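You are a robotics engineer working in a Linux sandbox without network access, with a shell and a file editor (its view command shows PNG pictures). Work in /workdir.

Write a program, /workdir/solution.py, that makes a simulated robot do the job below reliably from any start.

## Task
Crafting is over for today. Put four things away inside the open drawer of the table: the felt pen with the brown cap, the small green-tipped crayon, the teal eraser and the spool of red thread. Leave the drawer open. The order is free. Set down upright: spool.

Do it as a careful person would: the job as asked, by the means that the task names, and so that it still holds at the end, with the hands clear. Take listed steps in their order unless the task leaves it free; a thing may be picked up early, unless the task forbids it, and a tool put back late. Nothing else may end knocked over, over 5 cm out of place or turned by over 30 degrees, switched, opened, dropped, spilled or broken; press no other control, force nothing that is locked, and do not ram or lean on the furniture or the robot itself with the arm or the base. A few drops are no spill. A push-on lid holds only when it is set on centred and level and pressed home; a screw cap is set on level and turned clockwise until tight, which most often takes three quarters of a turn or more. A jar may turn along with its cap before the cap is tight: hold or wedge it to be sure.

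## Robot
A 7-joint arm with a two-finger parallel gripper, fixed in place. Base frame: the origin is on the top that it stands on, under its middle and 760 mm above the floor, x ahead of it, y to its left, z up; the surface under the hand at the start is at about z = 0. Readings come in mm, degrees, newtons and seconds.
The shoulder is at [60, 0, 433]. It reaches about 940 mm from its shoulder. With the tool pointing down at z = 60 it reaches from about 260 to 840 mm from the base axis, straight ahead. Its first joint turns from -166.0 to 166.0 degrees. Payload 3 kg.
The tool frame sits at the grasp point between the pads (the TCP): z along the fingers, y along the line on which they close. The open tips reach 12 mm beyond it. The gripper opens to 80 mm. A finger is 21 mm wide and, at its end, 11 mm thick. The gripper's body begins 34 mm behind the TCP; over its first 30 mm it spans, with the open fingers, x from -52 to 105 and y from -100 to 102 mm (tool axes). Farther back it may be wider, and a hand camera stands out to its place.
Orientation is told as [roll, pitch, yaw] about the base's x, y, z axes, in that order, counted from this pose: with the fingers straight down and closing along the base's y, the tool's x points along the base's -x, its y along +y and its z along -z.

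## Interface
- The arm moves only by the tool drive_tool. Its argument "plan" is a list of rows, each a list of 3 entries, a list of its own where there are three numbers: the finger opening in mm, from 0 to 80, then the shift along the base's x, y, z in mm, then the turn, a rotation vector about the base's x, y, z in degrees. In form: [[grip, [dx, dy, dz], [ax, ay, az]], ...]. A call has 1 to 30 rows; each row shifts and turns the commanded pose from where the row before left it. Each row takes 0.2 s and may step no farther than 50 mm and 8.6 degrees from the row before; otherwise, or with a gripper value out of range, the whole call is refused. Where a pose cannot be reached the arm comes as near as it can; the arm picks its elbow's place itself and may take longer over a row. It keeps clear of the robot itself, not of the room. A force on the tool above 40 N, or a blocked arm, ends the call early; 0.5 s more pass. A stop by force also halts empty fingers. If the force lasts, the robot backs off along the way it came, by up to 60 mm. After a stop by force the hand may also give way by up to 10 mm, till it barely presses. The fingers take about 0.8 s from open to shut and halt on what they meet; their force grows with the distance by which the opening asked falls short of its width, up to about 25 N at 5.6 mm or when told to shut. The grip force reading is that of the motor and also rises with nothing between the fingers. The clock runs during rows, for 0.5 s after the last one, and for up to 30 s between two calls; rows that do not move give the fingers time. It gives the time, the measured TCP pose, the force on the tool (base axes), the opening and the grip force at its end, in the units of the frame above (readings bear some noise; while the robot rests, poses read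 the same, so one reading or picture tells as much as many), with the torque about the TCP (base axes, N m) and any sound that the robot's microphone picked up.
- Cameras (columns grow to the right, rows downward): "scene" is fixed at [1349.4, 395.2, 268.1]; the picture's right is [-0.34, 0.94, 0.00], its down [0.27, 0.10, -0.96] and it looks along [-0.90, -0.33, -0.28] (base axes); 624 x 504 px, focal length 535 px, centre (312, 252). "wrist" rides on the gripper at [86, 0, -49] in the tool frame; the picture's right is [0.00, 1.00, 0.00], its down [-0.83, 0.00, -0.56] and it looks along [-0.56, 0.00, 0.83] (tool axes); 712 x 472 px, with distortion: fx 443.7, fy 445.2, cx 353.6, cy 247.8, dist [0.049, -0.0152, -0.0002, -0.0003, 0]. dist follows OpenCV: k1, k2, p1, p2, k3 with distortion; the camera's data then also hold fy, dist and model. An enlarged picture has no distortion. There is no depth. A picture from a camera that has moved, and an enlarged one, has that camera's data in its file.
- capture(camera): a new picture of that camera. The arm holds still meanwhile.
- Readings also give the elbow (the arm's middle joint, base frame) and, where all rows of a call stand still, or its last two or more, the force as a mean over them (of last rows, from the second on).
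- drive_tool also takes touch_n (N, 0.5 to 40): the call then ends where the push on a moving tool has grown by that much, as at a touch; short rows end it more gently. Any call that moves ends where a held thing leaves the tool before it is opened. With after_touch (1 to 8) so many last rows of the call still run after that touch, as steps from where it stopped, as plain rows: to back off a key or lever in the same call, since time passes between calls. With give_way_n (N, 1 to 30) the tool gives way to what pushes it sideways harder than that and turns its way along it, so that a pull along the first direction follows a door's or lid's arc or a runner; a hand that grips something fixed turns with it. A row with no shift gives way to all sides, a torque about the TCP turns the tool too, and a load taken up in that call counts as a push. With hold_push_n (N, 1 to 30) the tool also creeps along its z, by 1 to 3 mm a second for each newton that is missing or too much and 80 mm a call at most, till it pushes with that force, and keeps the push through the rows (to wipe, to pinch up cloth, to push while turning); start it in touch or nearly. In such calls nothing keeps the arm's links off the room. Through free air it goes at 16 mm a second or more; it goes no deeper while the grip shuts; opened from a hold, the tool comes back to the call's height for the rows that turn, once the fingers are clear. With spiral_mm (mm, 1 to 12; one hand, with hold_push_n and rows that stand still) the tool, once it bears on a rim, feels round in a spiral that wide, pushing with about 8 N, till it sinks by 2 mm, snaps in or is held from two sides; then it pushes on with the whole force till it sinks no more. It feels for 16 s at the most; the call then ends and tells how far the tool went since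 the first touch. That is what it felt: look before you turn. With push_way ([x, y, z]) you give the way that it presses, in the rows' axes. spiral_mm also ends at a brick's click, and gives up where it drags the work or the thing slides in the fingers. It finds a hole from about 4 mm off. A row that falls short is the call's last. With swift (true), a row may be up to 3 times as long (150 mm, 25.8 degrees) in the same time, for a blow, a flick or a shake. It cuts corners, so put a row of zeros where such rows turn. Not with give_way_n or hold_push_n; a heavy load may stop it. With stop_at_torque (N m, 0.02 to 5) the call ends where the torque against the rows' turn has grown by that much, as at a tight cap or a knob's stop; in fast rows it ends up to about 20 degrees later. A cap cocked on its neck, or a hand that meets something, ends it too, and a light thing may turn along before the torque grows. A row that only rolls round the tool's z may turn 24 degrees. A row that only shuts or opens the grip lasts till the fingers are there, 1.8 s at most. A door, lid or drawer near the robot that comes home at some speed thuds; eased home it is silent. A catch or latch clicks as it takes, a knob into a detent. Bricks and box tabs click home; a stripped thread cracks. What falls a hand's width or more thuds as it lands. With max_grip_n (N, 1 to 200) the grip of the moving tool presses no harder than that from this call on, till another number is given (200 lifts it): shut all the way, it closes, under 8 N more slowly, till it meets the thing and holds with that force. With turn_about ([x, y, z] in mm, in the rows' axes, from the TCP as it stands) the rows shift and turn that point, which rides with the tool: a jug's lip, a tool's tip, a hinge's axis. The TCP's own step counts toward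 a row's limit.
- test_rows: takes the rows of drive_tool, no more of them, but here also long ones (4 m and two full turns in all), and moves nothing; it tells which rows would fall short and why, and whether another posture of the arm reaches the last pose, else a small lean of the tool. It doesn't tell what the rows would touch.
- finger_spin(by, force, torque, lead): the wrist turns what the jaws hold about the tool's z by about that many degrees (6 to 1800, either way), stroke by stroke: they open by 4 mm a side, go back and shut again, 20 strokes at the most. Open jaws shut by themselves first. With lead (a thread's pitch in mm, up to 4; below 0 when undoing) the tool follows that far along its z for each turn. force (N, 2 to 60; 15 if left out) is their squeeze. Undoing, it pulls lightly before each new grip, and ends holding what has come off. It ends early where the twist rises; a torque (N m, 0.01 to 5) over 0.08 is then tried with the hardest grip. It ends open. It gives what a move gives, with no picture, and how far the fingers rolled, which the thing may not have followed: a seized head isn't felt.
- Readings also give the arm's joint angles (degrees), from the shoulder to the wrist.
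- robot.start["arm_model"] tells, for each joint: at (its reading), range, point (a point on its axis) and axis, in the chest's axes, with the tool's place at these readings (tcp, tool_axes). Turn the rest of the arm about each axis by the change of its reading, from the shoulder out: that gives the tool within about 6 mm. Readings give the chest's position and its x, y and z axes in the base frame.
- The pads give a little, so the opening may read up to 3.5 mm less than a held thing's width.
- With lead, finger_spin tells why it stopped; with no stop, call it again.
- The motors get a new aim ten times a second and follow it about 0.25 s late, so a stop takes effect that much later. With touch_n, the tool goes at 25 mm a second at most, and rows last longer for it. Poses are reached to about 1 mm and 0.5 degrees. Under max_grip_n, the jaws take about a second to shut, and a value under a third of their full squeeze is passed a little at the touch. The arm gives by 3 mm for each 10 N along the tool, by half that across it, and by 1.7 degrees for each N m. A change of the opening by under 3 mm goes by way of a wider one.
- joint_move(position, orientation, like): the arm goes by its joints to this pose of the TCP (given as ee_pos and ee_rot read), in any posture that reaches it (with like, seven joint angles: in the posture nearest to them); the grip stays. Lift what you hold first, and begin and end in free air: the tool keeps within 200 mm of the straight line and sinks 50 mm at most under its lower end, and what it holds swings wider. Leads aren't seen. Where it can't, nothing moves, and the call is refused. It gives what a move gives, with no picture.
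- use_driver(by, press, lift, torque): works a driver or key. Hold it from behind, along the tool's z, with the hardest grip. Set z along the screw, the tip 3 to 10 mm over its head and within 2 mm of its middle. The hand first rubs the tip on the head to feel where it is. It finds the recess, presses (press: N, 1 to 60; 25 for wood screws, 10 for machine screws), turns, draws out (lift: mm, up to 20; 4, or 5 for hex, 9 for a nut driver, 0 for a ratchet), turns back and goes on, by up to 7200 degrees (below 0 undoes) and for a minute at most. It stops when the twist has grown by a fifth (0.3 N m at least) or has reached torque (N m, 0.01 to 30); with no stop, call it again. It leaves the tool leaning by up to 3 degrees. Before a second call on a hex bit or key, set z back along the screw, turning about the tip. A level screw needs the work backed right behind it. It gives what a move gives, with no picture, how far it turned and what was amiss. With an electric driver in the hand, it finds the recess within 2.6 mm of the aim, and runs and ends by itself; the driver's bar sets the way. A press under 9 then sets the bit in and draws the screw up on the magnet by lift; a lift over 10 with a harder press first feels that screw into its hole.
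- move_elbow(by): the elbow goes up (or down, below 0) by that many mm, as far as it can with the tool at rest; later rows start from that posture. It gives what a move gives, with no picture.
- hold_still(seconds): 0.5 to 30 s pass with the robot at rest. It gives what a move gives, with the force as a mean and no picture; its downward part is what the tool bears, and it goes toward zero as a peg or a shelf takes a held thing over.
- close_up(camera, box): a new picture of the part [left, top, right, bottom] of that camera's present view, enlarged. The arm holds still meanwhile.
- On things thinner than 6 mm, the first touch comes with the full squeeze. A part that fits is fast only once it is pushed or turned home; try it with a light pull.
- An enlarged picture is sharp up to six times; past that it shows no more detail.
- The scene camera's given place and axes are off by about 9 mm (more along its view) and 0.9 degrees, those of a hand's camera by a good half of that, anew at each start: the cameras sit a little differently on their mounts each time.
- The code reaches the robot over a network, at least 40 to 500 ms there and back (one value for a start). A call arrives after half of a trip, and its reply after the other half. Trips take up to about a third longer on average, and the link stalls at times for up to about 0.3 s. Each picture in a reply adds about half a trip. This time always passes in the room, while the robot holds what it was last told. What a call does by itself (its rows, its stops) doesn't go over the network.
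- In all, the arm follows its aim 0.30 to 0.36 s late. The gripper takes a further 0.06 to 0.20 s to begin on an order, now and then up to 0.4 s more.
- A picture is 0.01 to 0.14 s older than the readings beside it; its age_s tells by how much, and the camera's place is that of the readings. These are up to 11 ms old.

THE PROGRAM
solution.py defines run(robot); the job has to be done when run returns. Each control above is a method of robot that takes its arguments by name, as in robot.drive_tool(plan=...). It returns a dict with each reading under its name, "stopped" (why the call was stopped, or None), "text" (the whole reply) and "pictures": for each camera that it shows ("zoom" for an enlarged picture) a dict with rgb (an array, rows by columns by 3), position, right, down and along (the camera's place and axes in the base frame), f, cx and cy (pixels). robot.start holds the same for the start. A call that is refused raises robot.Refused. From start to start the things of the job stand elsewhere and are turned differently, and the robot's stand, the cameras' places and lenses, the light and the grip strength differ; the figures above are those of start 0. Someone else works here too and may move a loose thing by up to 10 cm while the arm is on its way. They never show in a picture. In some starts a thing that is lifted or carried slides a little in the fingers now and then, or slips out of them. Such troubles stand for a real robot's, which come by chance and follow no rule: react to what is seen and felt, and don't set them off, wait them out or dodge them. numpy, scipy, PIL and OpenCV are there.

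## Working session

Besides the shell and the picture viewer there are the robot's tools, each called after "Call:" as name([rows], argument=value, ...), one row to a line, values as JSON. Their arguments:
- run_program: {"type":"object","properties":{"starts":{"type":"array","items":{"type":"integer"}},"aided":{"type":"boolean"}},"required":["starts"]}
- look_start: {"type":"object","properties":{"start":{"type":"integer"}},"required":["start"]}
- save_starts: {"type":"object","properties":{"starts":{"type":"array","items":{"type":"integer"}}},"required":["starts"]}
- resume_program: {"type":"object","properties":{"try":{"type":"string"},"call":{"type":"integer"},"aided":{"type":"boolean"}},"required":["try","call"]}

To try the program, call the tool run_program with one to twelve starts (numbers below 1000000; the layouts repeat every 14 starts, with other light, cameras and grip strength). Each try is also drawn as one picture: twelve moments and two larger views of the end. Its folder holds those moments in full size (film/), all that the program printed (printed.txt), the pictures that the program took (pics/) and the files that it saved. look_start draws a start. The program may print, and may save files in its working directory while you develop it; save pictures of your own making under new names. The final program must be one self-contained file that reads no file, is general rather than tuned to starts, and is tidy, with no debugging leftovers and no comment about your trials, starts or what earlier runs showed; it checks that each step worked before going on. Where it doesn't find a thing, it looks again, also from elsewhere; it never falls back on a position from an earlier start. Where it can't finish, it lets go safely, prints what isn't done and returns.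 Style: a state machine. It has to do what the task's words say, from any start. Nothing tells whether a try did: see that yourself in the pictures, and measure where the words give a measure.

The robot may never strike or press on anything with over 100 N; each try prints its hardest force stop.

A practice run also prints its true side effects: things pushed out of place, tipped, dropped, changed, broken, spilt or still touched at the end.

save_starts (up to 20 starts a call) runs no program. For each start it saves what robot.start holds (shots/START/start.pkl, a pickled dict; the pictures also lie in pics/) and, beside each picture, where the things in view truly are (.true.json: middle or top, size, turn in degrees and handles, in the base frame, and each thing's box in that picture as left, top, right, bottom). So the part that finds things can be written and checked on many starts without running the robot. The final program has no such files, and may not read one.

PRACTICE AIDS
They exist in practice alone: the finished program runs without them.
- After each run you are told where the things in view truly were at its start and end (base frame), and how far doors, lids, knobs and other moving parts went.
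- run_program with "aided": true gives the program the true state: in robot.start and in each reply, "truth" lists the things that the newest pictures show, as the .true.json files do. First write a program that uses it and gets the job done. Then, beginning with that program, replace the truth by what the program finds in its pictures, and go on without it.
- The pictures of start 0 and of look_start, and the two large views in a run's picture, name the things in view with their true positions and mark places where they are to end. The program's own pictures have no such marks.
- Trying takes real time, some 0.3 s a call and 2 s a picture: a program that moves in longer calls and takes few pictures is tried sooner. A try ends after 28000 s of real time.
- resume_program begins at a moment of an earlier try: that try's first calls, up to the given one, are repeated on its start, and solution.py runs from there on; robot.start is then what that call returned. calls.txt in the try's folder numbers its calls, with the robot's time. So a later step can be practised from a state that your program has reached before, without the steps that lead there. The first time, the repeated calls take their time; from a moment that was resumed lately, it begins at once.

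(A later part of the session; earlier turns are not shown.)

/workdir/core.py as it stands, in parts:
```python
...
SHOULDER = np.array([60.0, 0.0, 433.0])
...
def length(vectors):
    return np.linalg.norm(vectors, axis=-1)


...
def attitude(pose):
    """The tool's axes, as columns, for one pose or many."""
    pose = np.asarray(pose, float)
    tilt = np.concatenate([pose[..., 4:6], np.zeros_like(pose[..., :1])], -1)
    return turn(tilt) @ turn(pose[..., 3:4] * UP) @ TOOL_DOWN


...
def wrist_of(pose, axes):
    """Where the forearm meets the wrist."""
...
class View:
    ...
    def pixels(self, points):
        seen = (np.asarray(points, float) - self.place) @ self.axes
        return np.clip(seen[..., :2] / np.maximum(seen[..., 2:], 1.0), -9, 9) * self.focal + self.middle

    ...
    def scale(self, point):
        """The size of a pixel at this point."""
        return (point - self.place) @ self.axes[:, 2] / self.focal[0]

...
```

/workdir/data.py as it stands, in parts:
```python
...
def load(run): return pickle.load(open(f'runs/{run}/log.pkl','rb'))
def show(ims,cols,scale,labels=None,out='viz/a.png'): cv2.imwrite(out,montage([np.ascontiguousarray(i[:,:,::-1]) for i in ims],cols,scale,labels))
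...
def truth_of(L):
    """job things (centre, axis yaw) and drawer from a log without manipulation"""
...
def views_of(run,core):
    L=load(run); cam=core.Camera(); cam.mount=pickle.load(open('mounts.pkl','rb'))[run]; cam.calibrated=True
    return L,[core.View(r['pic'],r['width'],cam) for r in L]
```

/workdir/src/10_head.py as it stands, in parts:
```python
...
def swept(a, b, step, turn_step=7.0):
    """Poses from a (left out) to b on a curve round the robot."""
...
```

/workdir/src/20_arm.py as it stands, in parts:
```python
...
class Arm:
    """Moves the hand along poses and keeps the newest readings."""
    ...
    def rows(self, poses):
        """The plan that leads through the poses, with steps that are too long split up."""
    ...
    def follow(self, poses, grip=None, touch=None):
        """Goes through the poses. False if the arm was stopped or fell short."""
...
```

```bash
cd /workdir && cat src/30_camera.py src/40_things.py
```

```text
# ---------------------------------------------------------------- the hand camera

def finger_corners(opening, side):
    """The outline of one finger in tool axes: the corners of its end and of its root."""
    end = grid([-10.5, 10.5], [0, 11], [FINGER_TIP, -8])
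    root = grid([-10.5, 10.5], [10, 27], [-34])
    return (np.vstack([end, root]) + [0, opening / 2, 0]) * [1, side, 1]


class View:
    """One picture of the hand camera, freed of distortion."""

    def __init__(self, picture, opening, camera):
        self.camera = camera
        self.told_place = np.array(picture["position"], float)
        self.told_axes = np.column_stack([picture[key] for key in ("right", "down", "along")])
        self.focal = np.array([picture["f"], picture.get("fy", picture["f"])], float)
        self.middle = np.array([picture["cx"], picture["cy"]], float)
        self.size = np.array(picture["rgb"].shape[1::-1])
        lens = np.diag([*self.focal, 1.0])
        lens[:2, 2] = self.middle
        distortion = np.array(picture.get("dist", np.zeros(5)), float)
        maps = cv2.initUndistortRectifyMap(lens, distortion, None, lens, tuple(self.size), cv2.CV_32FC1)
        self.rgb = cv2.remap(np.ascontiguousarray(picture["rgb"]), *maps, cv2.INTER_CUBIC,
                             borderMode=cv2.BORDER_REPLICATE)
        self.framed = (maps[0] >= 0) & (maps[0] <= self.size[0] - 1) & (maps[1] >= 0) & (maps[1] <= self.size[1] - 1)
        self.opening = opening
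        self.settle()

    def settle(self):
        """Takes over the camera's present calibration and masks the fingers."""
        self.place = self.told_place + self.told_axes @ self.camera.mount[:3]
        self.axes = self.told_axes @ turn(self.camera.mount[3:])
        fingers = np.zeros(self.framed.shape, np.uint8)
        tool = self.told_axes @ CAMERA_AXES.T
        for side in (-1, 1):
            corners = self.told_place + (finger_corners(self.opening, side) - CAMERA_AT) @ tool.T
            cv2.fillConvexPoly(fingers, cv2.convexHull(self.pixels(corners).astype(np.int32)), 1)
        slack = 15 if self.camera.calibrated else 61
        self.clear = self.framed & (cv2.dilate(fingers, np.ones((slack, slack), np.uint8)) == 0)

    def pixels(self, points):
        seen = (np.asarray(points, float) - self.place) @ self.axes
        return np.clip(seen[..., :2] / np.maximum(seen[..., 2:], 1.0), -9, 9) * self.focal + self.middle

    def rays(self, pixels):
        flat = (np.asarray(pixels, float) - self.middle) / self.focal
        return np.concatenate([flat, np.ones_like(flat[..., :1])], -1) @ self.axes.T

    def on_level(self, pixels, height):
        """Where the pixels' rays meet the level plane at this height."""
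        rays = self.rays(pixels)
        return self.place + rays * ((height - self.place[2]) / np.minimum(rays[..., 2], -0.05))[..., None]

    def scale(self, point):
        """The size of a pixel at this point."""
        return (point - self.place) @ self.axes[:, 2] / self.focal[0]

    def sample(self, layer, points):
        """The layer's values at the points, and whether each of them is in clear view."""
        at = self.pixels(points).astype(np.float32)
        shape = at.shape[:-1]
        at = at.reshape(-1, shape[-1], 2)
        values = cv2.remap(layer, at, None, cv2.INTER_LINEAR, borderMode=cv2.BORDER_REPLICATE)
        clear = cv2.remap(self.clear.view(np.uint8), at, None, cv2.INTER_NEAREST)
        return values.reshape(shape + layer.shape[2:]), clear.reshape(shape) > 0


class Camera:
    """Takes views, and works out from them how the camera really sits on the hand."""

    MOUNT_DOUBT = np.array([3.0, 3.0, 3.0, 0.35, 0.35, 0.35])

    def __init__(self):
        self.mount = np.zeros(6)
        self.calibrated = False
        self.views, self.marks, self.pairs = [], [], []

    def learn_from(self, view):
        """Keeps the view for the calibration and pairs its marks with those of earlier views."""
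        grey = cv2.cvtColor(view.rgb, cv2.COLOR_RGB2GRAY)
        finder = cv2.SIFT_create(900, contrastThreshold=0.008, enable_precise_upscale=True)
        points, looks = finder.detectAndCompute(grey, view.clear.view(np.uint8))
        if len(points) < 2:
            points, looks = [], np.zeros((0, 128), np.float32)
        flat = (np.array([p.pt for p in points]).reshape(-1, 2) - view.middle) / view.focal
        rays = np.column_stack([flat, np.ones(len(flat))])
        for other, (other_rays, other_looks) in enumerate(self.marks):
            if len(rays) and len(other_rays):
                self.pairs += [(len(self.views), other, *rays[best.queryIdx], *other_rays[best.trainIdx])
                               for best, second in cv2.BFMatcher().knnMatch(looks, other_looks, k=2)
                               if best.distance < 0.75 * second.distance]
        self.views.append(view)
        self.marks.append((rays, looks))

    def calibrate(self):
        """Finds the mount at which the rays of paired marks meet, those on the table at z = 0."""
        places = np.array([view.told_place for view in self.views])
        axes = np.array([view.told_axes for view in self.views])

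        def meeting(mount, pairs):
            ends = []
            for index, rays in ((pairs[:, 0].astype(int), pairs[:, 2:5]), (pairs[:, 1].astype(int), pairs[:, 5:])):
                ways = np.einsum("nij,nj->ni", axes[index] @ turn(mount[3:]), rays)
                ends += [places[index] + axes[index] @ mount[:3], ways / length(ways)[:, None]]
            a, way_a, b, way_b = ends
            normal = np.cross(way_a, way_b)
            sine = length(normal) + 1e-9
            far_a, far_b = (np.sum(np.cross(b - a, way) * normal, 1) / sine ** 2 for way in (way_b, way_a))
            pixel = np.hypot(far_a, far_b) / self.views[0].focal[0]
            height = (a[:, 2] + far_a * way_a[:, 2] + b[:, 2] + far_b * way_b[:, 2]) / 2
            sound = (np.minimum(far_a, far_b) > 110) & (sine > 0.08) & (height > DRAWER_FLOOR - 30)
            return np.sum((b - a) * normal, 1) / sine / pixel, height, sine / pixel, sound

        pairs = np.array(self.pairs).reshape(-1, 8)
        mount = self.mount
        for limit in (12, 4, 2, 1.5):
            miss, height, _, sound = meeting(mount, pairs)
            good = sound & (np.abs(miss) < limit)
            if good.sum() < 30:
                return
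            kept, on_table = pairs[good], (np.abs(height[good]) < 2.0) & (limit < 3)

            def errors(trial):
                miss, height, sharpness, _ = meeting(trial, kept)
                return np.concatenate([miss, 0.5 * (height * sharpness)[on_table], 0.5 * trial / self.MOUNT_DOUBT])

            mount = least_squares(errors, mount, loss="soft_l1", f_scale=0.4, x_scale=self.MOUNT_DOUBT).x
        self.mount, self.calibrated = mount, True
        for view in self.views:
            view.settle()


# ---------------------------------------------------------------- the things and how they look

@dataclass(frozen=True)
class Colour:
    """A colour, told by log(R/G), log(B/G) and log brightness."""
    weights: tuple      # their mix that sets the colour off from its surroundings
    usual: float        # by how much it usually does
    faint: float        # by how much at least
    tint: tuple         # range of the green-to-magenta tint, which no lamp changes
    warmth: tuple       # range of log(R/B)
    trust: float = 1.0

    def fits(self, shades):
        tint, warmth = shades[..., 0] + 0.8 * shades[..., 1], shades[..., 0] - shades[..., 1]
        return ((tint > self.tint[0]) & (tint < self.tint[1])
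                & (warmth > self.warmth[0]) & (warmth < self.warmth[1]))


GREEN = Colour((-1.0, -0.8, 0.0), 0.35, 0.10, (-2.0, -0.10), (-0.30, 0.55))
TEAL = Colour((-1.0, 0.0, 0.0), 0.50, 0.16, (-3.0, -0.14), (-3.0, -0.17))
RED = Colour((1.0, 0.8, 0.0), 0.70, 0.25, (0.38, 3.0), (0.45, 3.0))
BROWN = Colour((1.0, 0.8, -0.1), 0.28, 0.12, (0.11, 0.46), (0.03, 0.62))
BLUE = Colour((-1.0, 0.6, 0.0), 0.16, 0.07, (-0.20, 0.03), (-0.50, 0.10))
WHITE = Colour((-0.5, 0.7, 1.0), 0.40, 0.25, (-0.15, 0.20), (-0.30, 0.40), trust=0.3)


def rod(start, end, radius, end_radius=None):
    """Corner points of a cylinder or cone along x."""
    ring = heading(np.arange(0, 360, 22.5))[:, [2, 0, 1]]
    return np.vstack([ring * radius + [start, 0, 0], ring * (end_radius or radius) + [end, 0, 0]])


def block(start, end, width, height):
    return grid([start, end], [-width / 2, width / 2], [-height / 2, height / 2])


@dataclass(frozen=True, eq=False)
class Kind:
    """What a thing is: coloured parts in a row along x; the first is the one to search for."""
    name: str
    parts: tuple
    size: tuple
    postures: tuple     # turns from lying flat in which it rests
    patch: tuple        # range of the area that its first part shows

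    @property
    def corners(self):
        return np.vstack([points for _, points in self.parts])


FLAT, ON_EDGE, ON_END = (0, 0, 0), (90, 0, 0), (0, -90, 0)
PEN = Kind("felt pen", ((BROWN, rod(43, 85.5, 5.6)), (BLUE, rod(-72, 43, 4.3, 4.8)), (BLUE, rod(-83, -72, 1.5, 4))),
           (171, 10, 10), (FLAT,), (110, 900))
CRAYON = Kind("crayon", ((GREEN, rod(29, 46, 3.8, 1.7)), (WHITE, rod(-41, 29, 4.1)), (GREEN, rod(-46, -41, 3.8))),
              (92, 8, 8), (FLAT,), (12, 300))
ERASER = Kind("eraser", ((TEAL, block(-30, 8.5, 22.5, 12.4)), (WHITE, block(8.5, 31, 22, 12))),
              (62, 22, 12), (FLAT, ON_EDGE), (250, 2000))
SPOOL = Kind("spool", ((RED, rod(-18, 18, 12.7)), (WHITE, rod(18, 21.5, 14)), (WHITE, rod(-21.5, -18, 14))),
             (43, 28, 28), (ON_END, FLAT), (50, 1700))
KINDS = (PEN, CRAYON, ERASER, SPOOL)


@dataclass(frozen=True, eq=False)
class Thing:
    """A thing at a place; sureness tells from 0 to 1 how well the pictures bear it out."""
    kind: Kind
    centre: np.ndarray
    axes: np.ndarray
    sureness: float = 0.0

    def placed(self, points):
        return self.centre + points @ self.axes.T

    def moved(self, shift, rotation=(0, 0, 0)):
        return replace(self, centre=self.centre + shift, axes=cv2.Rodrigues(np.radians(rotation))[0] @ self.axes)

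    @property
    def bottom(self):
        return self.placed(self.kind.corners)[:, 2].min()

    @property
    def top(self):
        return self.placed(self.kind.corners)[:, 2].max()

    @property
    def upright(self):
        return abs(self.axes[2, 0]) > 0.75


def shades_of(rgb):
    logs = np.log(rgb.astype(np.float32) + 12)
    return np.dstack([logs[..., 0] - logs[..., 1], logs[..., 2] - logs[..., 1], logs.mean(2)])


class Cutout:
    """The part of a view round some guesses of a thing, with the evidence for each of its colours."""

    PIXELS = 22000

    def __init__(self, view, guesses, margin=12.0):
        self.view, self.kind = view, guesses[0].kind
        corners = np.vstack([guess.placed(self.kind.corners) for guess in guesses])
        outline = np.clip(view.pixels(corners), -20, view.size + 20)
        scale = max(view.scale(guesses[0].centre), 0.05)
        middle, size, angle = cv2.minAreaRect(outline.astype(np.float32))
        size = np.array(size) + 2 * margin / scale
        zoom = np.sqrt(self.PIXELS / size.prod())
        self.warp = cv2.getRotationMatrix2D(middle, angle, zoom)
        self.warp[:, 2] += size * zoom / 2 - middle
        size = tuple((size * zoom).astype(int))
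        self.pixel = scale / zoom
        smooth = cv2.GaussianBlur(view.rgb, (0, 0), max(0.5 / zoom, 0.5))
        self.shades = shades_of(cv2.warpAffine(smooth, self.warp, size))
        self.clear = cv2.warpAffine(view.clear.view(np.uint8), self.warp, size, flags=cv2.INTER_NEAREST) > 0
        window = np.ones((int((1.7 * self.kind.size[1] + 6) / self.pixel) | 1,) * 2, np.uint8)
        self.contrast = {}
        for colour in {colour for colour, _ in self.kind.parts}:
            layer = self.shades @ np.float32(colour.weights)
            layer[~self.clear] = np.percentile(layer[self.clear], 30) if self.clear.any() else 0
            ground = cv2.morphologyEx(cv2.medianBlur(layer, 5), cv2.MORPH_OPEN, window)
            self.contrast[colour] = layer - ground
        self.index = np.arange(self.clear.size)
        self.weigh({colour: colour.usual for colour in self.contrast})

    def weigh(self, levels):
        self.levels = levels
        gains = [colour.trust * (np.clip(self.contrast[colour] / levels[colour], 0, 1) - 0.5) * self.clear
                 for colour, _ in self.kind.parts]
        self.gains = np.stack([np.zeros_like(gains[0])] + gains).ravel()

    def adapt(self, thing):
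        """Measures by how much each colour stands out here."""
        drawn, levels = self.draw(thing), {}
        for colour, contrast in self.contrast.items():
            numbers = [n for n, (own, _) in enumerate(self.kind.parts, 1) if own is colour]
            inside = contrast[np.isin(drawn, numbers) & self.clear]
            levels[colour] = max(np.percentile(inside, 75), colour.faint) if len(inside) else colour.usual
        self.weigh(levels)

    def draw(self, thing):
        """The number of the part that each pixel would show."""
        drawn = np.zeros(self.clear.shape, np.uint8)
        eye = (self.view.place - thing.centre) @ thing.axes[:, 0]
        parts = [(number, points) for number, (_, points) in enumerate(self.kind.parts, 1)]
        for number, points in sorted(parts, key=lambda p: -max(p[1][0, 0] - eye, eye - p[1][-1, 0])):
            at = self.view.pixels(thing.placed(points)) @ self.warp[:, :2].T + self.warp[:, 2]
            cv2.fillConvexPoly(drawn, cv2.convexHull((at * 16).astype(np.int32)), number, shift=4)
        return drawn

    def score(self, thing):
        return float(self.gains[self.draw(thing).ravel().astype(int) * self.clear.size + self.index].sum())

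    def sureness(self, thing):
        """How well the worst of the coloured parts in view fills its place and no more, in its own hue."""
        drawn = self.draw(thing)
        away = cv2.distanceTransform((drawn == 0).view(np.uint8), cv2.DIST_L2, 3) * self.pixel
        blur = 1.0 + 2.0 * self.view.scale(thing.centre)
        marks = []
        for number, (colour, points) in enumerate(self.kind.parts, 1):
            inside = (drawn == number) & self.clear
            if colour is WHITE or inside.sum() * self.pixel ** 2 < 12:
                continue
            near = cv2.distanceTransform((~inside).view(np.uint8), cv2.DIST_L2, 3) * self.pixel
            around = self.clear & (away > blur) & (near < blur + 5)
            evidence = np.clip(self.contrast[colour] / self.levels[colour], 0, 1)
            strongest = inside & (evidence >= np.median(evidence[inside]))
            hue = colour.fits(np.median(self.shades[strongest], axis=0))
            mark = evidence[inside].mean() - (evidence[around].mean() if around.any() else 0)
            marks.append(mark * (1.0 if hue else 0.3))
        return min(marks, default=0.0)


def fitted(thing, views, moves, rounds=(3.0, 1.0)):
    """The thing, moved by multiples of the given (shift, rotation) steps till it matches the views."""
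    moves = [(np.array(shift, float), np.array(rotation, float)) for shift, rotation in moves]
    for size in rounds:
        cutouts = [Cutout(view, [thing]) for view in views]
        for cutout in cutouts:
            cutout.adapt(thing)
        best = sum(cutout.score(thing) for cutout in cutouts)
        for step in (size, size / 2, size / 4):
            for _ in range(5):
                before = best
                for (shift, rotation), sign in itertools.product(moves, (step, -step)):
                    trial = thing.moved(shift * sign, rotation * sign)
                    score = sum(cutout.score(trial) for cutout in cutouts)
                    if score > best:
                        thing, best = trial, score
                if best == before:
                    break
    return replace(thing, sureness=float(np.mean([cutout.sureness(thing) for cutout in cutouts])))


def level_moves(thing):
    """Steps of about 1 mm that leave the thing on its support."""
    still = np.zeros(3)
    if thing.upright:
        return [(heading(0), still), (heading(90), still)]
    along = heading(bearing(thing.axes[:, 0]))
    across, half = np.cross(UP, along), thing.kind.size[0] / 2
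    swing = UP * np.degrees(1 / half)
    return [(along, still), (across, still), (across / 2, swing / 2), (across / 2, -swing / 2)]


def share_in_view(thing, view):
    ends = np.outer(np.linspace(-0.5, 0.5, 11), [thing.kind.size[0], 0, 0])
    return view.sample(view.rgb, thing.placed(ends))[1].mean()


def sightings(kind, view, support):
    """Everything in the view that looks like the kind; support(view, pixel) tells what lies under a pixel."""
    colour, points = kind.parts[0]
    patches = colour.fits(shades_of(cv2.GaussianBlur(view.rgb, (0, 0), 0.8))) & view.clear
    _, _, stats, middles = cv2.connectedComponentsWithStats(patches.view(np.uint8))
    found = []
    for area, pixel in zip(stats[1:, cv2.CC_STAT_AREA], middles[1:]):
        level = support(view, pixel) if area >= 4 else None
        if level is None or not kind.patch[0] < area * view.scale(view.on_level(pixel, level)) ** 2 < kind.patch[1]:
            continue
        choices = []
        for posture in kind.postures:
            rest = turn(posture)
            anchor = view.on_level(pixel, level - (kind.corners @ rest.T)[:, 2].min())
            angles = [0.0] if posture == ON_END else np.linspace(0, 360, int(kind.size[0] * 0.6), endpoint=False)
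            guesses = [Thing(kind, anchor - axes[:, 0] * points[:, 0].mean(), axes)
                       for axes in turn(np.outer(angles, UP)) @ rest]
            guess = max(guesses, key=Cutout(view, guesses).score)
            rough = fitted(guess, [view], level_moves(guess), rounds=(4.0,))
            if rough.sureness > 0.1:
                sight = (rough.centre - view.place) / length(rough.centre - view.place)
                choices.append(fitted(rough, [view], level_moves(rough) + [(sight * 2, np.zeros(3))], rounds=(2.0,)))
        if len(choices) > 1:
            both = Cutout(view, choices)
            both.adapt(choices[0])
            choices = [max(choices, key=both.score)]
        found += [thing for thing in choices if share_in_view(thing, view) > 0.6]
    return sorted(found, key=lambda thing: -thing.sureness)
```

```bash
cd /workdir && cat src/collect.py data.py evaldet.py build.sh mont.py
```

```text
import pickle
def run(robot):
    arm=Arm(robot); log=[]
    def snap(tag):
        r=robot.capture(camera='wrist'); log.append(dict(tag=tag,pic=r['pictures']['wrist'],truth=r.get('truth'),pose=arm.pose,width=arm.width))
        for t in r['truth']:
            if t['name']!='crayon' or t['centre'][2]>-50: T[t['name']]=t
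    T={}
    for t in robot.start['truth'][::-1]: T[t['name']]=t
    def go(p,grip=None):
        ok=arm.follow(swept(arm.aim,p,45),grip)
        if not ok: print('short',np.round(p),np.round(arm.pose),arm.reading['stopped'])
    def survey(az,k):
        pitch=(28,8)[k%2]
        return pose_of(SHOULDER*[1,1,0]+380*heading(az)+430*UP,turn(az*UP)@turn([0,pitch,0])@TOOL_DOWN)
    def look(target,yaw,dist,pitch):
        c=grid(np.arange(-180,180,15),[0,-10,10,20,30,40],[0,30,60,120])
        ax=turn((yaw+c[:,:1])*UP)@turn(c[:,1:2]*[0,1,0])@TOOL_DOWN
        p=pose_of(target-(dist+c[:,2:])*(ax@CAMERA_AXES)[...,2]-ax@CAMERA_AT,ax)
        cost=abs(c[:,0])/30+abs(c[:,1]-pitch)/10+c[:,2]/40+1e3*~in_reach(p,ax)+1e3*(p[:,2]<85)+1e3*((length(p[:,:2]-SHOULDER[:2])<260)&(p[:,2]<200))
        return p[np.argmin(cost)]
    az0=azimuth(arm.aim)
    go(survey(az0,0),0)
    azs=np.arange(-110,111,22.); 
    if az0>0: azs=azs[::-1]
    for k,az in enumerate(azs):
        go(survey(az,k)); snap('survey')
    d=T['table left drawer']; out=heading(d['yaw']-90.)
    c=np.array(d['top'])+33*out
    go(survey(azimuth(c),0))
    for yaw,pitch in ((d['yaw']-90,20),(d['yaw']+90,20)):
        go(look(c,yaw,440,pitch)); snap('drawer')
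    for n in ('thread spool','eraser','crayon','felt pen'):
        t=T[n]; c=np.array(t['centre']); yaw=t['yaw']+(90 if n=='felt pen' else 0)
        yaw=azimuth(c)+(yaw-azimuth(c)+45)%180-45
        go(look(c,yaw+(60 if yaw-azimuth(c)<45 else -60),250,20),0); snap('a '+n)
        go(look(c,yaw,190,0),40); snap('b '+n)
    pickle.dump(log,open('log.pkl','wb'))
import pickle, glob, numpy as np, cv2
from mont import montage
def load(run): return pickle.load(open(f'runs/{run}/log.pkl','rb'))
def show(ims,cols,scale,labels=None,out='viz/a.png'): cv2.imwrite(out,montage([np.ascontiguousarray(i[:,:,::-1]) for i in ims],cols,scale,labels))
NAMES={'felt pen':'pen','crayon':'crayon','eraser':'eraser','thread spool':'spool'}
def truth_of(L):
    """job things (centre, axis yaw) and drawer from a log without manipulation"""
    T={}
    for r in L:
        ts=r['truth']
        for t in ts:
            if t['name'] in NAMES and NAMES[t['name']] not in T:
                c=np.array(t['centre']); yaw=t['yaw']
                if t['name']=='felt pen':
                    yaw=yaw-90; c=c+14.25*np.array([np.cos(np.radians(yaw)),np.sin(np.radians(yaw)),0])
                T[NAMES[t['name']]]=(c,yaw)
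            if t['name']=='table left drawer': T['drawer']=(np.array(t['top']),t['yaw']-90)
    return T
def views_of(run,core):
    L=load(run); cam=core.Camera(); cam.mount=pickle.load(open('mounts.pkl','rb'))[run]; cam.calibrated=True
    return L,[core.View(r['pic'],r['width'],cam) for r in L]
import core, sys, time
from core import *
from data import *
from multiprocessing import Pool
cv2.setNumThreads(1)
K={'pen':PEN,'crayon':CRAYON,'eraser':ERASER,'spool':SPOOL}
def one(s):
    L,V=views_of(f'007_start{s}',core); T=truth_of(L); out=[]
    dc,dy=T['drawer']
    def support(view,px):
        p=view.on_level(px,0.)
        if (p-dc)@heading(dy)<-70: return 0. if length(p[:2])<950 else None
        q=view.on_level(px,-113.)-dc
        return -113. if abs(q@heading(dy+90))<200 and q@heading(dy)<150 else None
    for i,(r,v) in enumerate(zip(L,V)):
        for n,k in K.items():
            t=time.time(); S=sightings(k,v,support); dt=time.time()-t
            c,yaw=T[n]; tt=Thing(k,c,turn(yaw*UP)@turn(k.postures[0])); vis=share_in_view(tt,v)
            hit=None; 
            for x in S:
                ray=(c-v.place)/length(c-v.place); e=x.centre-c; lat=length(e-ray*(e@ray))
                ang=np.degrees(np.arccos(min(1,abs(x.axes[:,0]@tt.axes[:,0]))))
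                if lat<20 and ang<25:
                    if hit is None: hit=(x.sureness,lat,e[2],ang,x.axes[2,2]<0.5 and n=='eraser')
                else: out.append(('fp',n,s,i,x.sureness,np.round(x.centre),round(lat),round(ang)))
            if vis>0.95: out.append(('tp',n,s,i,r['tag'],hit,dt))
    return out
if __name__=='__main__':
    t=time.time()
    with Pool(2) as p: R=sum(p.map(one,(0,1,2,3,4,5,6,7,8,9,11,13),1),[])
    pickle.dump(R,open('det.pkl','wb')); np.set_printoptions(precision=2,suppress=True,linewidth=200)
    for n in K:
        for grp in ('survey','close'):
            X=[r for r in R if r[0]=='tp' and r[1]==n and (r[4]=='survey')==(grp=='survey')]
            H=np.array([r[5] for r in X if r[5]],float)
            print(n,grp,len(X),'miss',[(r[2],r[3]) for r in X if not r[5]],'sure',np.percentile(H[:,0],[0,10,50]),'lat',np.percentile(H[:,1],[50,90,100]),'dz',np.percentile(H[:,2],[0,10,50,90,100]),'ang',np.percentile(H[:,3],[50,100]),'edge',H[:,4].sum(),'t %.2f'%np.mean([r[6] for r in X]))
        F=sorted([r for r in R if r[0]=='fp' and r[1]==n],key=lambda r:-r[4])
        print('   fp',len(F),[(r[2],r[3],round(r[4],2),r[6],r[7]) for r in F[:8]])
    print(time.time()-t)
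#!/bin/bash
cd /workdir; cat src/[0-9][0-9]_*.py > core.py
import sys, cv2, numpy as np, os
def montage(ims,cols,scale=1.0,labels=None):
    h=max(i.shape[0] for i in ims); w=max(i.shape[1] for i in ims)
    rows=(len(ims)+cols-1)//cols
    out=np.zeros((rows*h,cols*w,3),np.uint8)
    for k,i in enumerate(ims):
        y,x=(k//cols)*h,(k%cols)*w
        out[y:y+i.shape[0],x:x+i.shape[1]]=i
    out=cv2.resize(out,None,fx=scale,fy=scale,interpolation=cv2.INTER_AREA)
    if labels:
        for k,l in enumerate(labels):
            cv2.putText(out,str(l),(int((k%cols)*w*scale)+3,int((k//cols)*h*scale)+14),0,0.45,(0,0,255),1,cv2.LINE_AA)
    return out
if __name__=='__main__':
    out,cols,scale=sys.argv[1],int(sys.argv[2]),float(sys.argv[3])
    fs=sys.argv[4:]
    cv2.imwrite(out,montage([cv2.imread(f) for f in fs],cols,scale,[os.path.basename(f)[:-4] for f in fs]))
```

View /workdir/start0/pics/000_scene.png

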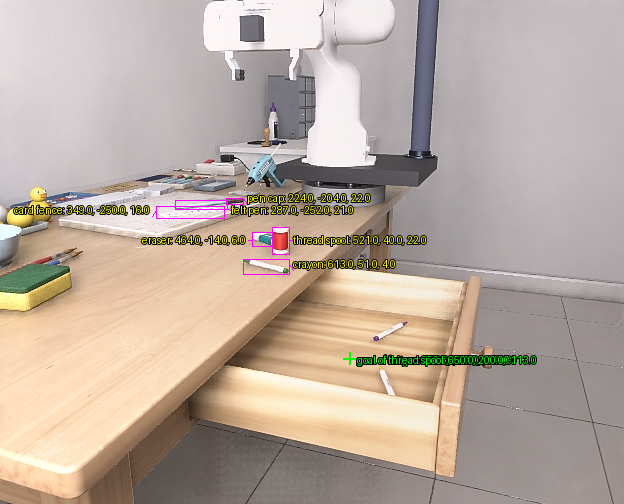

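```bash
cd /workdir && python3 - <<'E'
from data import *
L=load('007_start0')
show([r['pic']['rgb'] for r in L],4,0.62,[f"{i} {r['tag']}" for i,r in enumerate(L)])
E
```

```text
(no output)
```

View /workdir/viz/a.png

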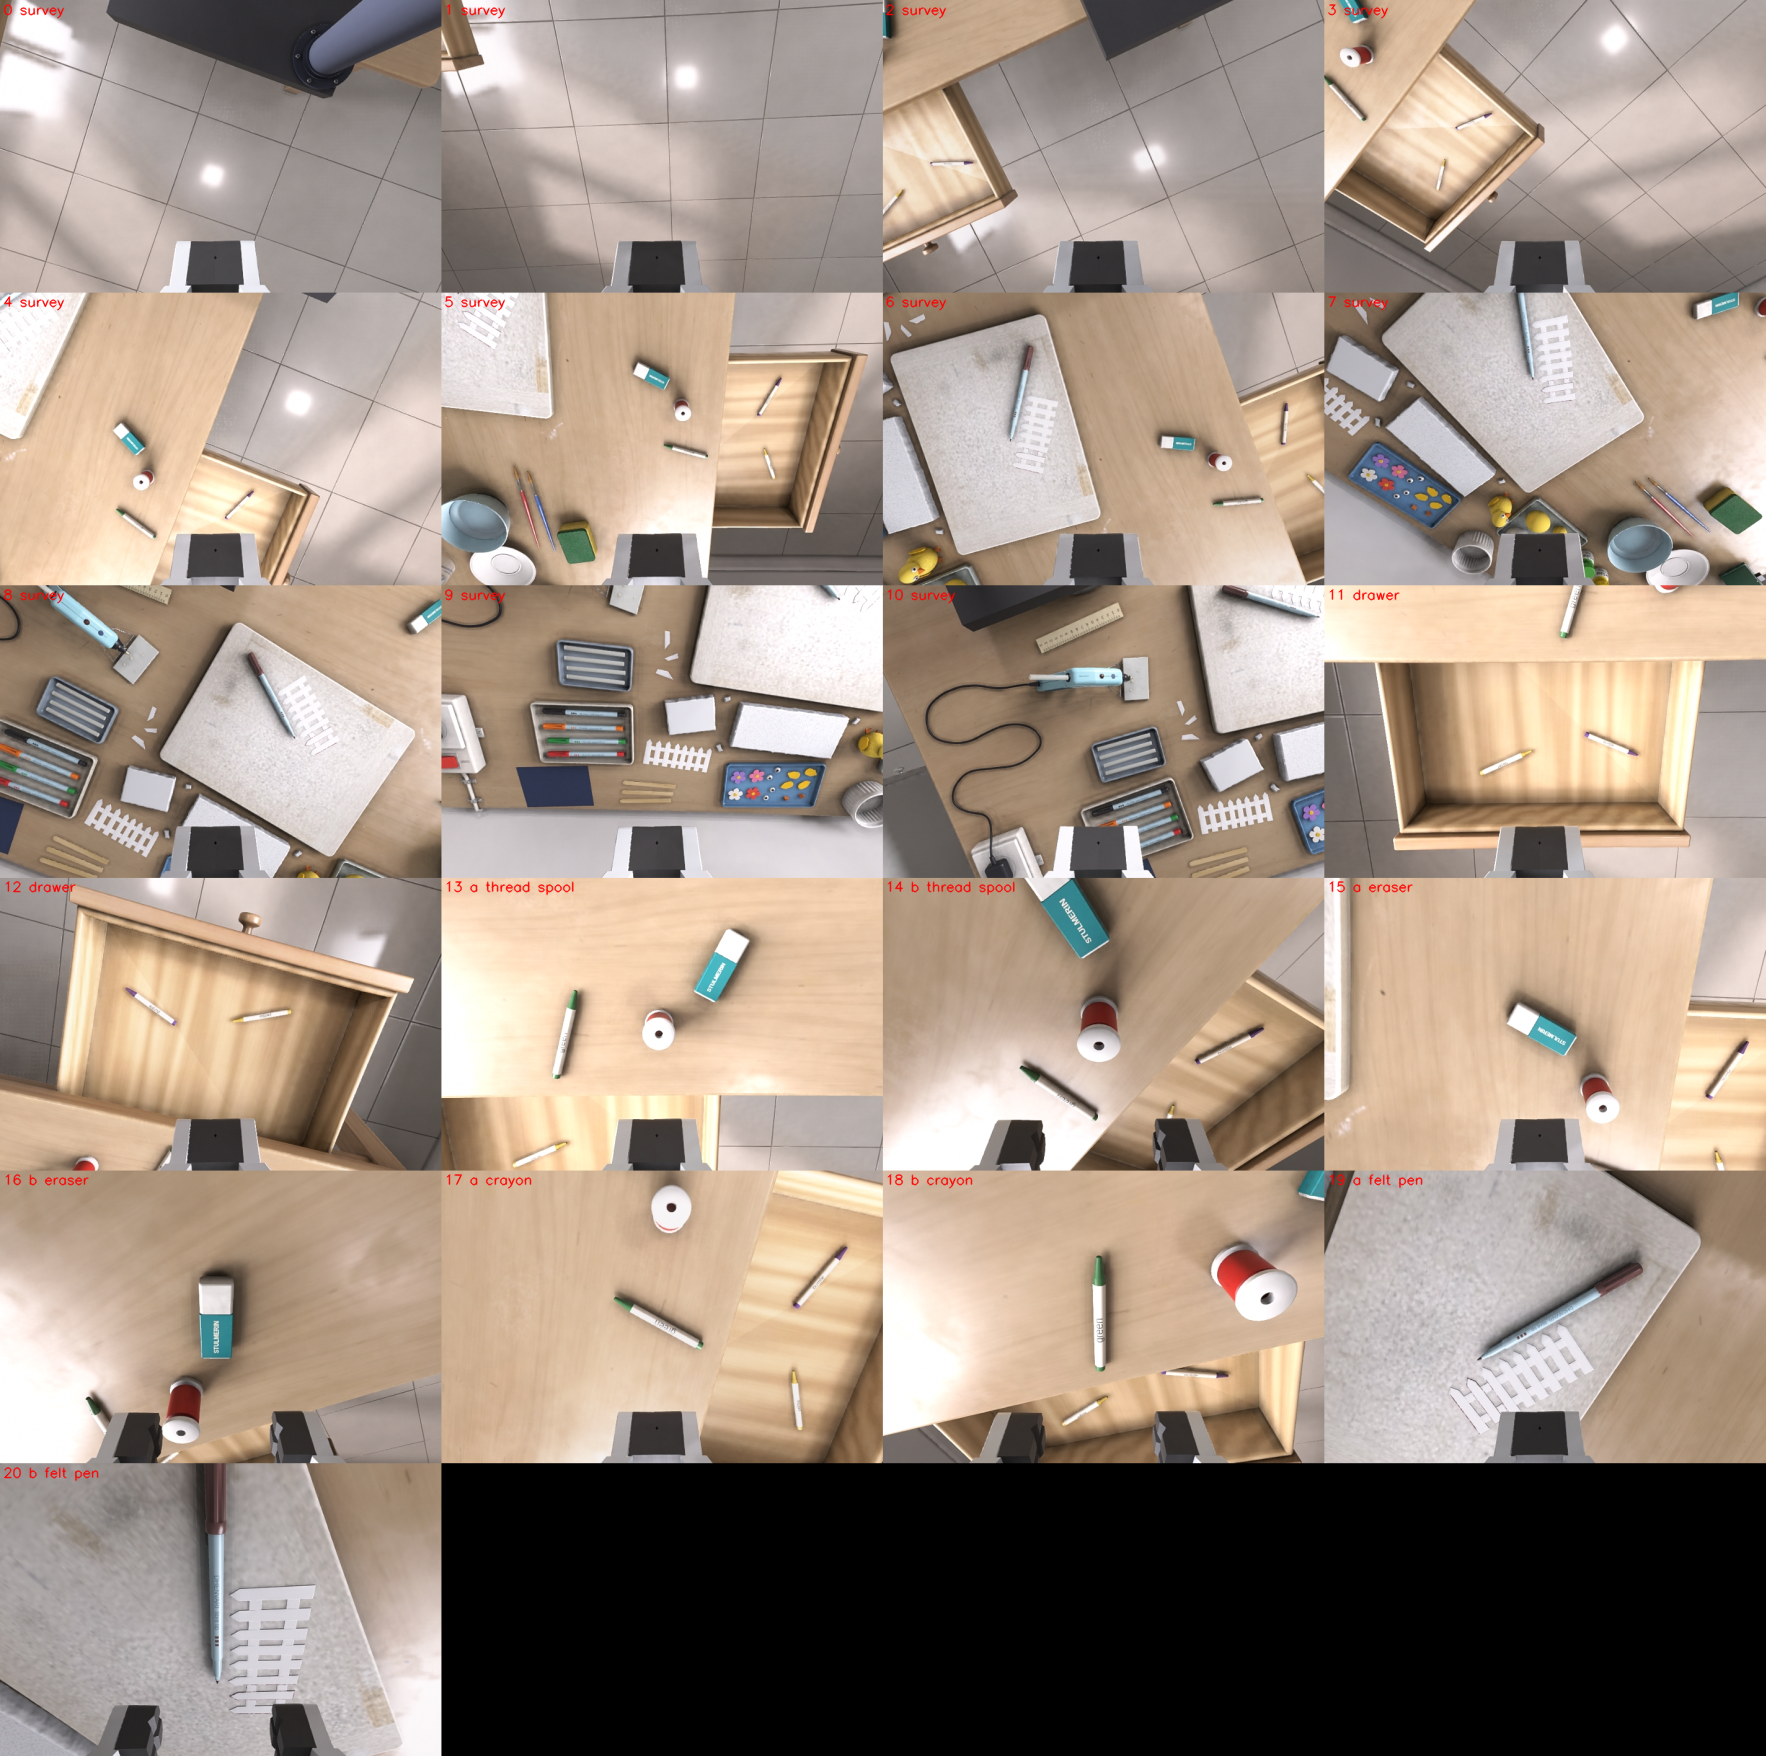

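```bash
cd /workdir && ./build.sh && python3 - <<'E'
import core
from core import *
from data import *
R=pickle.load(open('det.pkl','rb'))
ims=[];lab=[];cache={}
for n in ('crayon','spool','eraser'):
    F=sorted([r for r in R if r[0]=='fp' and r[1]==n],key=lambda r:-r[4])
    F=F[:120:4] if n=='crayon' else F[:90:3] if n=='spool' else F[:12]
    for r in F:
        if r[2] not in cache: cache[r[2]]=views_of(f'007_start{r[2]}',core)[1]
        v=cache[r[2]][r[3]]; p=v.pixels(r[5]); s=70/v.scale(r[5])
        im=cv2.getRectSubPix(v.rgb,(int(2*s),int(2*s)),tuple(map(float,p))); im=cv2.resize(im,(140,140)); cv2.circle(im,(70,70),2,(255,0,255),-1)
        ims.append(im); lab.append(f'{n[0]} {r[2]}/{r[3]} {r[4]:.2f}')
show(ims,12,1.0,lab)
E
```

```text
(no output)
```

View /workdir/viz/a.png

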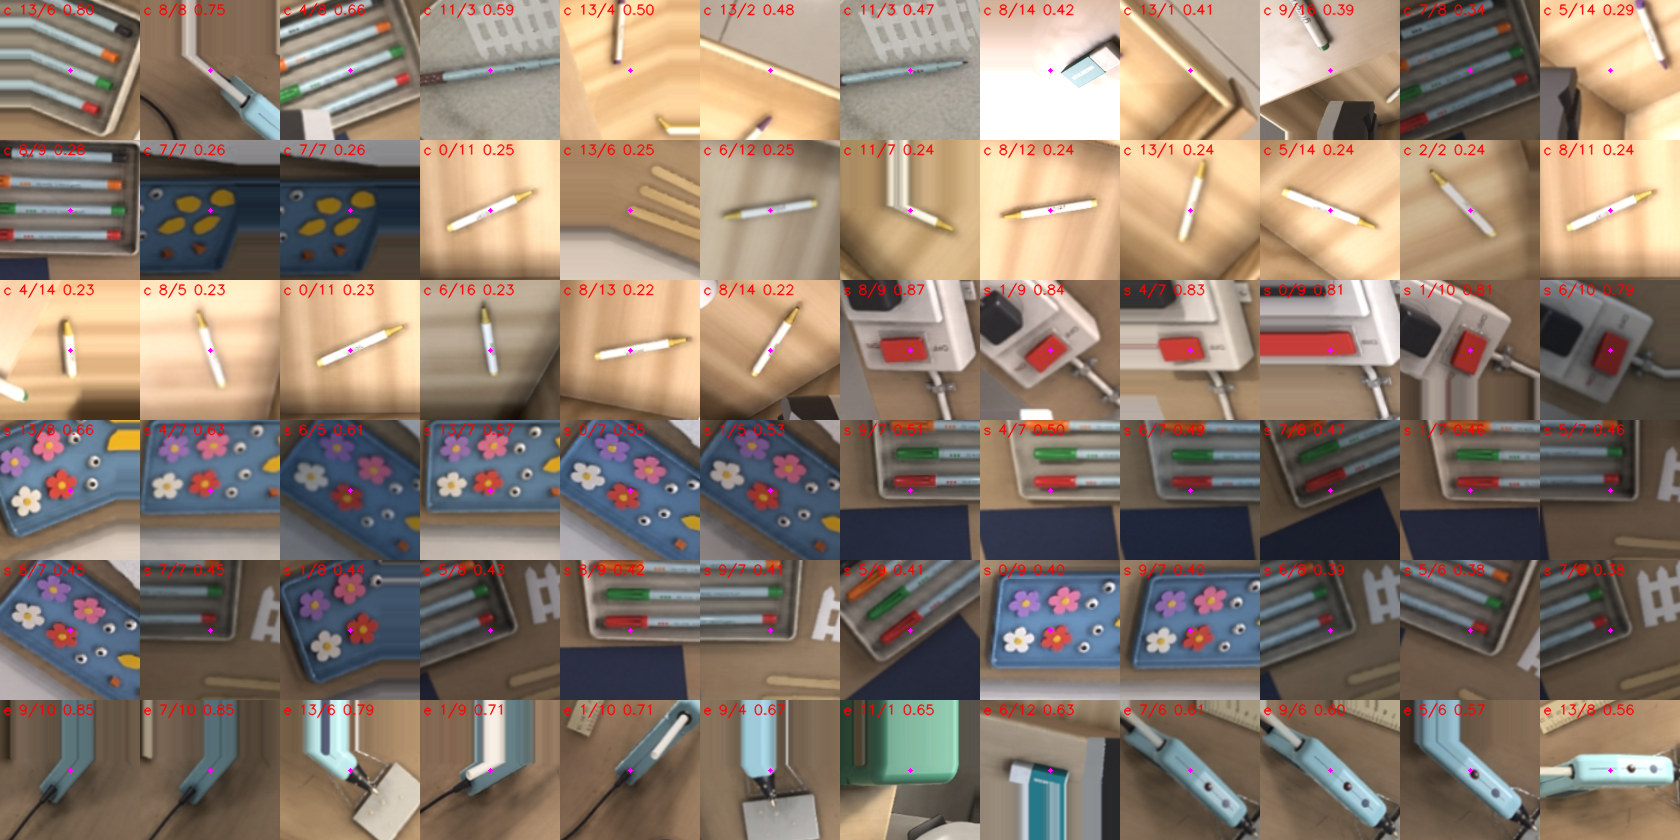

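```bash
cd /workdir && cat runs/007_start11/printed.txt | head; cat runs/007_start11/calls.txt | cut -c1-260 | tail -22; python3 - <<'E'
import core
from core import *
from data import *
np.set_printoptions(precision=0,suppress=True,linewidth=200)
for s in (0,1,2,3,4,5,6,7,8,9,11,13):
    L=load(f'007_start{s}'); T=truth_of(L)
    st=[round(float(length(wrist_of(r['pose'],attitude(r['pose']))-SHOULDER))) for r in L[11:]]
    print(s,{k:(np.round(v[0][:2]).tolist(),round(v[1])) for k,v in T.items()},st)
E
```

```text
short [334.  60. 173.  80. -20.   3.] [346.  60. 171.  81. -19.   3.] None
short [350.  44. 114. 140.   0.  -0.] [346.  60. 171.  81. -19.   3.] stopped in row 1: the arm was blocked (arm near the robot's body); the commanded pose is now the measured one
24 34.8 s drive_tool
25 37.4 s drive_tool
26 37.6 s capture
27 44.5 s drive_tool
28 45.5 s drive_tool
29 45.6 s capture
30 49.2 s drive_tool
31 49.4 s capture
32 52.6 s drive_tool
33 52.8 s capture
34 55.5 s drive_tool
35 55.6 s capture
36 56.5 s drive_tool
37 56.6 s capture
38 58.5 s drive_tool
39 58.6 s capture
40 61.9 s drive_tool
41 62.0 s capture
42 66.1 s drive_tool
43 66.2 s capture
44 69.5 s drive_tool
45 69.6 s capture
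0 {'pen': ([276.0, -243.0], -217), 'drawer': ([650.0, 200.0], 90), 'crayon': ([613.0, 51.0], -107), 'eraser': ([464.0, -14.0], -117), 'spool': ([521.0, 40.0], 30)} [559, 544, 389, 368, 397, 326, 548, 473, 284, 249]
1 {'pen': ([331.0, -12.0], -172), 'drawer': ([283.0, 566.0], -225), 'crayon': ([220.0, 332.0], -18), 'eraser': ([411.0, 354.0], -58), 'spool': ([454.0, 488.0], 70)} [549, 537, 559, 528, 487, 421, 346, 304, 234, 246]
2 {'pen': ([23.0, -366.0], -262), 'drawer': ([601.0, -318.0], 45), 'crayon': ([301.0, -414.0], -56), 'eraser': ([332.0, -302.0], 179), 'spool': ([374.0, -366.0], 115)} [559, 548, 454, 386, 397, 324, 431, 386, 322, 289]
3 {'pen': ([23.0, -366.0], -262), 'drawer': ([601.0, -318.0], 45), 'crayon': ([447.0, -508.0], 31), 'eraser': ([305.0, -307.0], 86), 'spool': ([196.0, -255.0], 35)} [557, 548, 266, 240, 383, 309, 624, 558, 322, 290]
4 {'pen': ([366.0, 23.0], -172), 'drawer': ([318.0, 601.0], -225), 'crayon': ([341.0, 471.0], -80), 'eraser': ([504.0, 579.0], -60), 'spool': ([342.0, 247.0], -136)} [591, 574, 328, 283, 655, 643, 456, 460, 273, 232]
5 {'pen': ([366.0, 23.0], -172), 'drawer': ([318.0, 601.0], -225), 'crayon': ([371.0, 246.0], 33), 'eraser': ([441.0, 433.0], 104), 'spool': ([445.0, 567.0], -172)} [592, 576, 625, 618, 567, 490, 361, 309, 275, 233]
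6 {'pen': ([366.0, 23.0], -172), 'drawer': ([318.0, 601.0], -225), 'crayon': ([240.0, 341.0], -32), 'eraser': ([366.0, 460.0], -135), 'spool': ([392.0, 366.0], -47)} [592, 575, 480, 414, 520, 457, 371, 317, 276, 233]
7 {'pen': ([437.0, 94.0], -172), 'drawer': ([389.0, 672.0], -225), 'crayon': ([341.0, 308.0], -159), 'eraser': ([648.0, 480.0], -146), 'spool': ([508.0, 402.0], 83)} [681, 669, 507, 507, 702, 659, 395, 330, 364, 309]
8 {'pen': ([326.0, -242.0], -217), 'drawer': ([700.0, 200.0], 90), 'crayon': ([653.0, -79.0], -62), 'eraser': ([781.0, 7.0], 164), 'spool': ([690.0, 78.0], 43)} [604, 591, 547, 539, 693, 624, 549, 536, 322, 281]
9 {'pen': ([437.0, 94.0], -172), 'drawer': ([389.0, 672.0], -225), 'crayon': ([496.0, 554.0], -62), 'eraser': ([404.0, 531.0], -73), 'spool': ([398.0, 312.0], -38)} [683, 668, 432, 389, 623, 542, 696, 620, 365, 309]
11 {'pen': ([624.0, 242.0], -37), 'drawer': ([250.0, -200.0], -90), 'crayon': ([552.0, 116.0], -3), 'eraser': ([334.0, 57.0], -40), 'spool': ([544.0, 71.0], 95)} [238, 270, 473, 412, 241, 242, 479, 413, 562, 538]
13 {'pen': ([296.0, -48.0], -172), 'drawer': ([247.0, 530.0], -225), 'crayon': ([301.0, 254.0], 41), 'eraser': ([441.0, 509.0], -51), 'spool': ([325.0, 414.0], -91)} [505, 490, 408, 397, 624, 553, 314, 265, 257, 268]
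```

```bash
cd /workdir && cat src/10_head.py src/20_arm.py > solution.py && cat >> solution.py <<'E'

def run(robot):
    np.set_printoptions(precision=0,suppress=True,linewidth=200)
    arm=Arm(robot)
    def st(tag):
        r=arm.reading; print(tag,arm.pose,r['joint angles'],r['elbow'],r['stopped'])
    r=robot.hold_still(seconds=0.5); arm.reading=r; arm.aim=arm.pose; st('at')
    print(r['text'])
    for p in ([350,44,114,140,0,0],[346,60,250,81,-19,3],[400,60,171,81,-19,3]):
        plan,_=arm.rows(swept(arm.aim,np.array(p,float),45)); print(robot.test_rows(plan=plan))
    for p in ([400,60,171,81,-19,3],[400,60,171,81,0,0],[330,60,100,81,0,0],[300,60,40,81,0,0],[300,60,40,0,0,0],[280,60,40,0,0,0]):
        plan,_=arm.rows([np.array(p,float)]); print(robot.test_rows(plan=plan)['text'])
        arm.follow([np.array(p,float)]); st(p)
E
python3 - <<'E'
from data import *
import numpy as np
for i,r in enumerate(load('007_start11')): print(i,r['tag'],np.round(r['pose']))
E
```

```text
0 survey [-70. 357. 430. 110. -26. -10.]
1 survey [ 73. 380. 430.  88.  -8.   0.]
2 survey [214. 346. 431.  66. -26.  12.]
3 survey [333. 264. 431.  44.  -5.   6.]
4 survey [412. 142. 430.  22. -10.  26.]
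5 survey [440.  -0. 430.   0.   0.   8.]
6 survey [ 411. -143.  430.  -22.   11.   26.]
7 survey [ 333. -263.  431.  -44.    5.    6.]
8 survey [ 214. -348.  430.  -66.   26.   11.]
9 survey [  73. -380.  430.  -88.    8.    0.]
10 survey [ -70. -357.  430. -110.   26.  -10.]
11 drawer [ 250. -188.  239.  -90.   20.   -0.]
12 drawer [ 250. -337.  226.   90.  -10.   -0.]
13 a thread spool [545.  73. 188.  35. -12.  17.]
14 b thread spool [546.  50. 131.  95.  -0.   0.]
15 a eraser [346.  60. 171.  81. -19.   3.]
16 b eraser [346.  60. 171.  81. -19.   3.]
17 a crayon [554. 118. 171.  57. -17.  11.]
18 b crayon [531. 117. 112.  -3.  -0.  -0.]
19 a felt pen [612. 254. 188.  83. -20.   2.]
20 b felt pen [629. 239. 129. 143.  -0.   0.]
```

Call:
resume_program(try="007_start11", call=35)

```text
start 11: the program ran to its end; ended at 67 s after 16 calls; force stops 0; side effects: none; picture: runs/008_start11/film.png
truly, at the start (base frame, mm): felt pen middle [613.0, 251.0, 21.0], turned 53.0 degrees; table left drawer top [250.0, -200.0, -113.0], turned 0.0 degrees; crayon middle [552.0, 116.0, 4.0], turned -3.0 degrees; eraser middle [334.0, 57.0, 6.0], turned -40.0 degrees; thread spool middle [544.0, 71.0, 22.0], turned 95.0 degrees; card fence middle [550.0, 250.0, 16.0], turned -36.0 degrees; bamboo board middle [566.0, 311.0, 8.0], turned -7.0 degrees; pen cap middle [676.0, 204.0, 22.0], turned 53.0 degrees; art brush middle [133.0, 262.0, 5.0], turned 4.0 degrees; art brush middle [145.0, 292.0, 5.0], turned 1.0 degrees; foam egg middle [335.0, 502.0, 27.0], turned -70.0 degrees
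truly, at the end (base frame, mm): felt pen middle [613.0, 251.0, 21.0], turned 53.0 degrees; table left drawer top [250.0, -200.0, -113.0], turned 0.0 degrees; crayon middle [552.0, 116.0, 4.0], turned -3.0 degrees; eraser middle [334.0, 57.0, 6.0], turned -40.0 degrees; thread spool middle [544.0, 71.0, 22.0], turned 95.0 degrees; art brush middle [133.0, 262.0, 5.0], turned 4.0 degrees; art brush middle [145.0, 292.0, 5.0], turned 1.0 degrees; left table drawer middle [250.0, -213.0, -90.0], slid to 310.0 (shut 0.0, open 310.0); card fence middle [550.0, 250.0, 16.0], turned -36.0 degrees; crayon middle [362.0, -245.0, -109.0], turned -23.0 degrees; water bowl middle [140.0, 385.0, 25.0], turned 0.0 degrees; crayon middle [192.0, -273.0, -109.0], turned 24.0 degrees; bamboo board middle [566.0, 311.0, 8.0], turned -7.0 degrees; pen cap middle [676.0, 204.0, 22.0], turned 53.0 degrees; foam ball middle [273.0, 495.0, 20.0], turned 0.0 degrees; foam egg middle [335.0, 502.0, 27.0], turned -70.0 degrees
truly, parts that move: left table drawer slides from 0 (shut) to 310 (open) mm: 310 at the start, 310 to 310 on the way, 310 at the end; right table drawer slides from 0 (shut) to 310 (open) mm: 0 at the start, 0 to 0 on the way, 0 at the end; wire stand turns from 0 (shut) to 125 (open) degrees: -0 at the start, -0 to -0 on the way, -0 at the end
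at [347.  60. 171.  81. -19.   3.] [144.3, -1.4, -131.0, 166.0, -43.0, 27.6, -26.7] [146.2, 12.9, 746.3] None
clock: 56.4
ee_pos: [346.7, 60.0, 170.6]
ee_rot: [0.3, 19.0, 81.0]
contact_force: [-0.4, -0.2, -0.4]
mean force: [0.09, 0.03, 0.04]
ft_torque: [0.02, -0.01, -0.01]
gripper_width: 0.0
grasp_force: 17.7
joint angles: [144.3, -1.4, -131.0, 166.0, -43.0, 27.6, -26.7]
elbow: [146.2, 12.9, 746.3]
chest position: [-0.0, 0.1, 433.1]
chest axes: [[1.0, 0.0, 0.0], [0.0, 1.0, 0.0], [0.0, 0.0, 1.0]]
{'stopped': None, 'text': 'every row is in reach', 'every row is in reach': '', 'pictures': {}}
{'stopped': None, 'text': 'every row is in reach', 'every row is in reach': '', 'pictures': {}}
{'stopped': None, 'text': 'every row is in reach', 'every row is in reach': '', 'pictures': {}}
every row is in reach
[400, 60, 171, 81, -19, 3] [400.  60. 171.  81. -19.   3.] [138.8, -11.2, -128.6, 156.3, -52.0, 35.2, -22.9] [187.2, -24.1, 734.0] None
every row is in reach
[400, 60, 171, 81, 0, 0] [400.  60. 171.  81.   0.  -0.] [121.9, -11.4, -122.4, 162.7, -41.0, 14.7, -42.0] [176.1, -53.9, 733.6] None
every row is in reach
[330, 60, 100, 81, 0, 0] [330.  60. 101.  81.   0.  -0.] [135.6, -27.6, -145.6, 159.4, -100.6, 15.3, 6.9] [237.4, -112.0, 680.6] None
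every row is in reach
[300, 60, 40, 81, 0, 0] [300.  60.  41.  81.  -0.  -0.] [128.5, -46.0, -144.7, 155.8, -121.5, 29.0, 18.7] [262.9, -182.6, 604.0] None
every row is in reach
[300, 60, 40, 0, 0, 0] [300.  60.  40.  -0.  -0.   0.] [109.3, -58.0, -134.9, 158.3, -120.9, 44.5, 87.6] [213.6, -265.4, 552.6] None
every row is in reach
[280, 60, 40, 0, 0, 0] [280.  60.  40.  -0.  -0.  -0.] [116.4, -52.2, -139.5, 159.4, -124.2, 38.3, 95.1] [237.3, -233.9, 578.0] None
```

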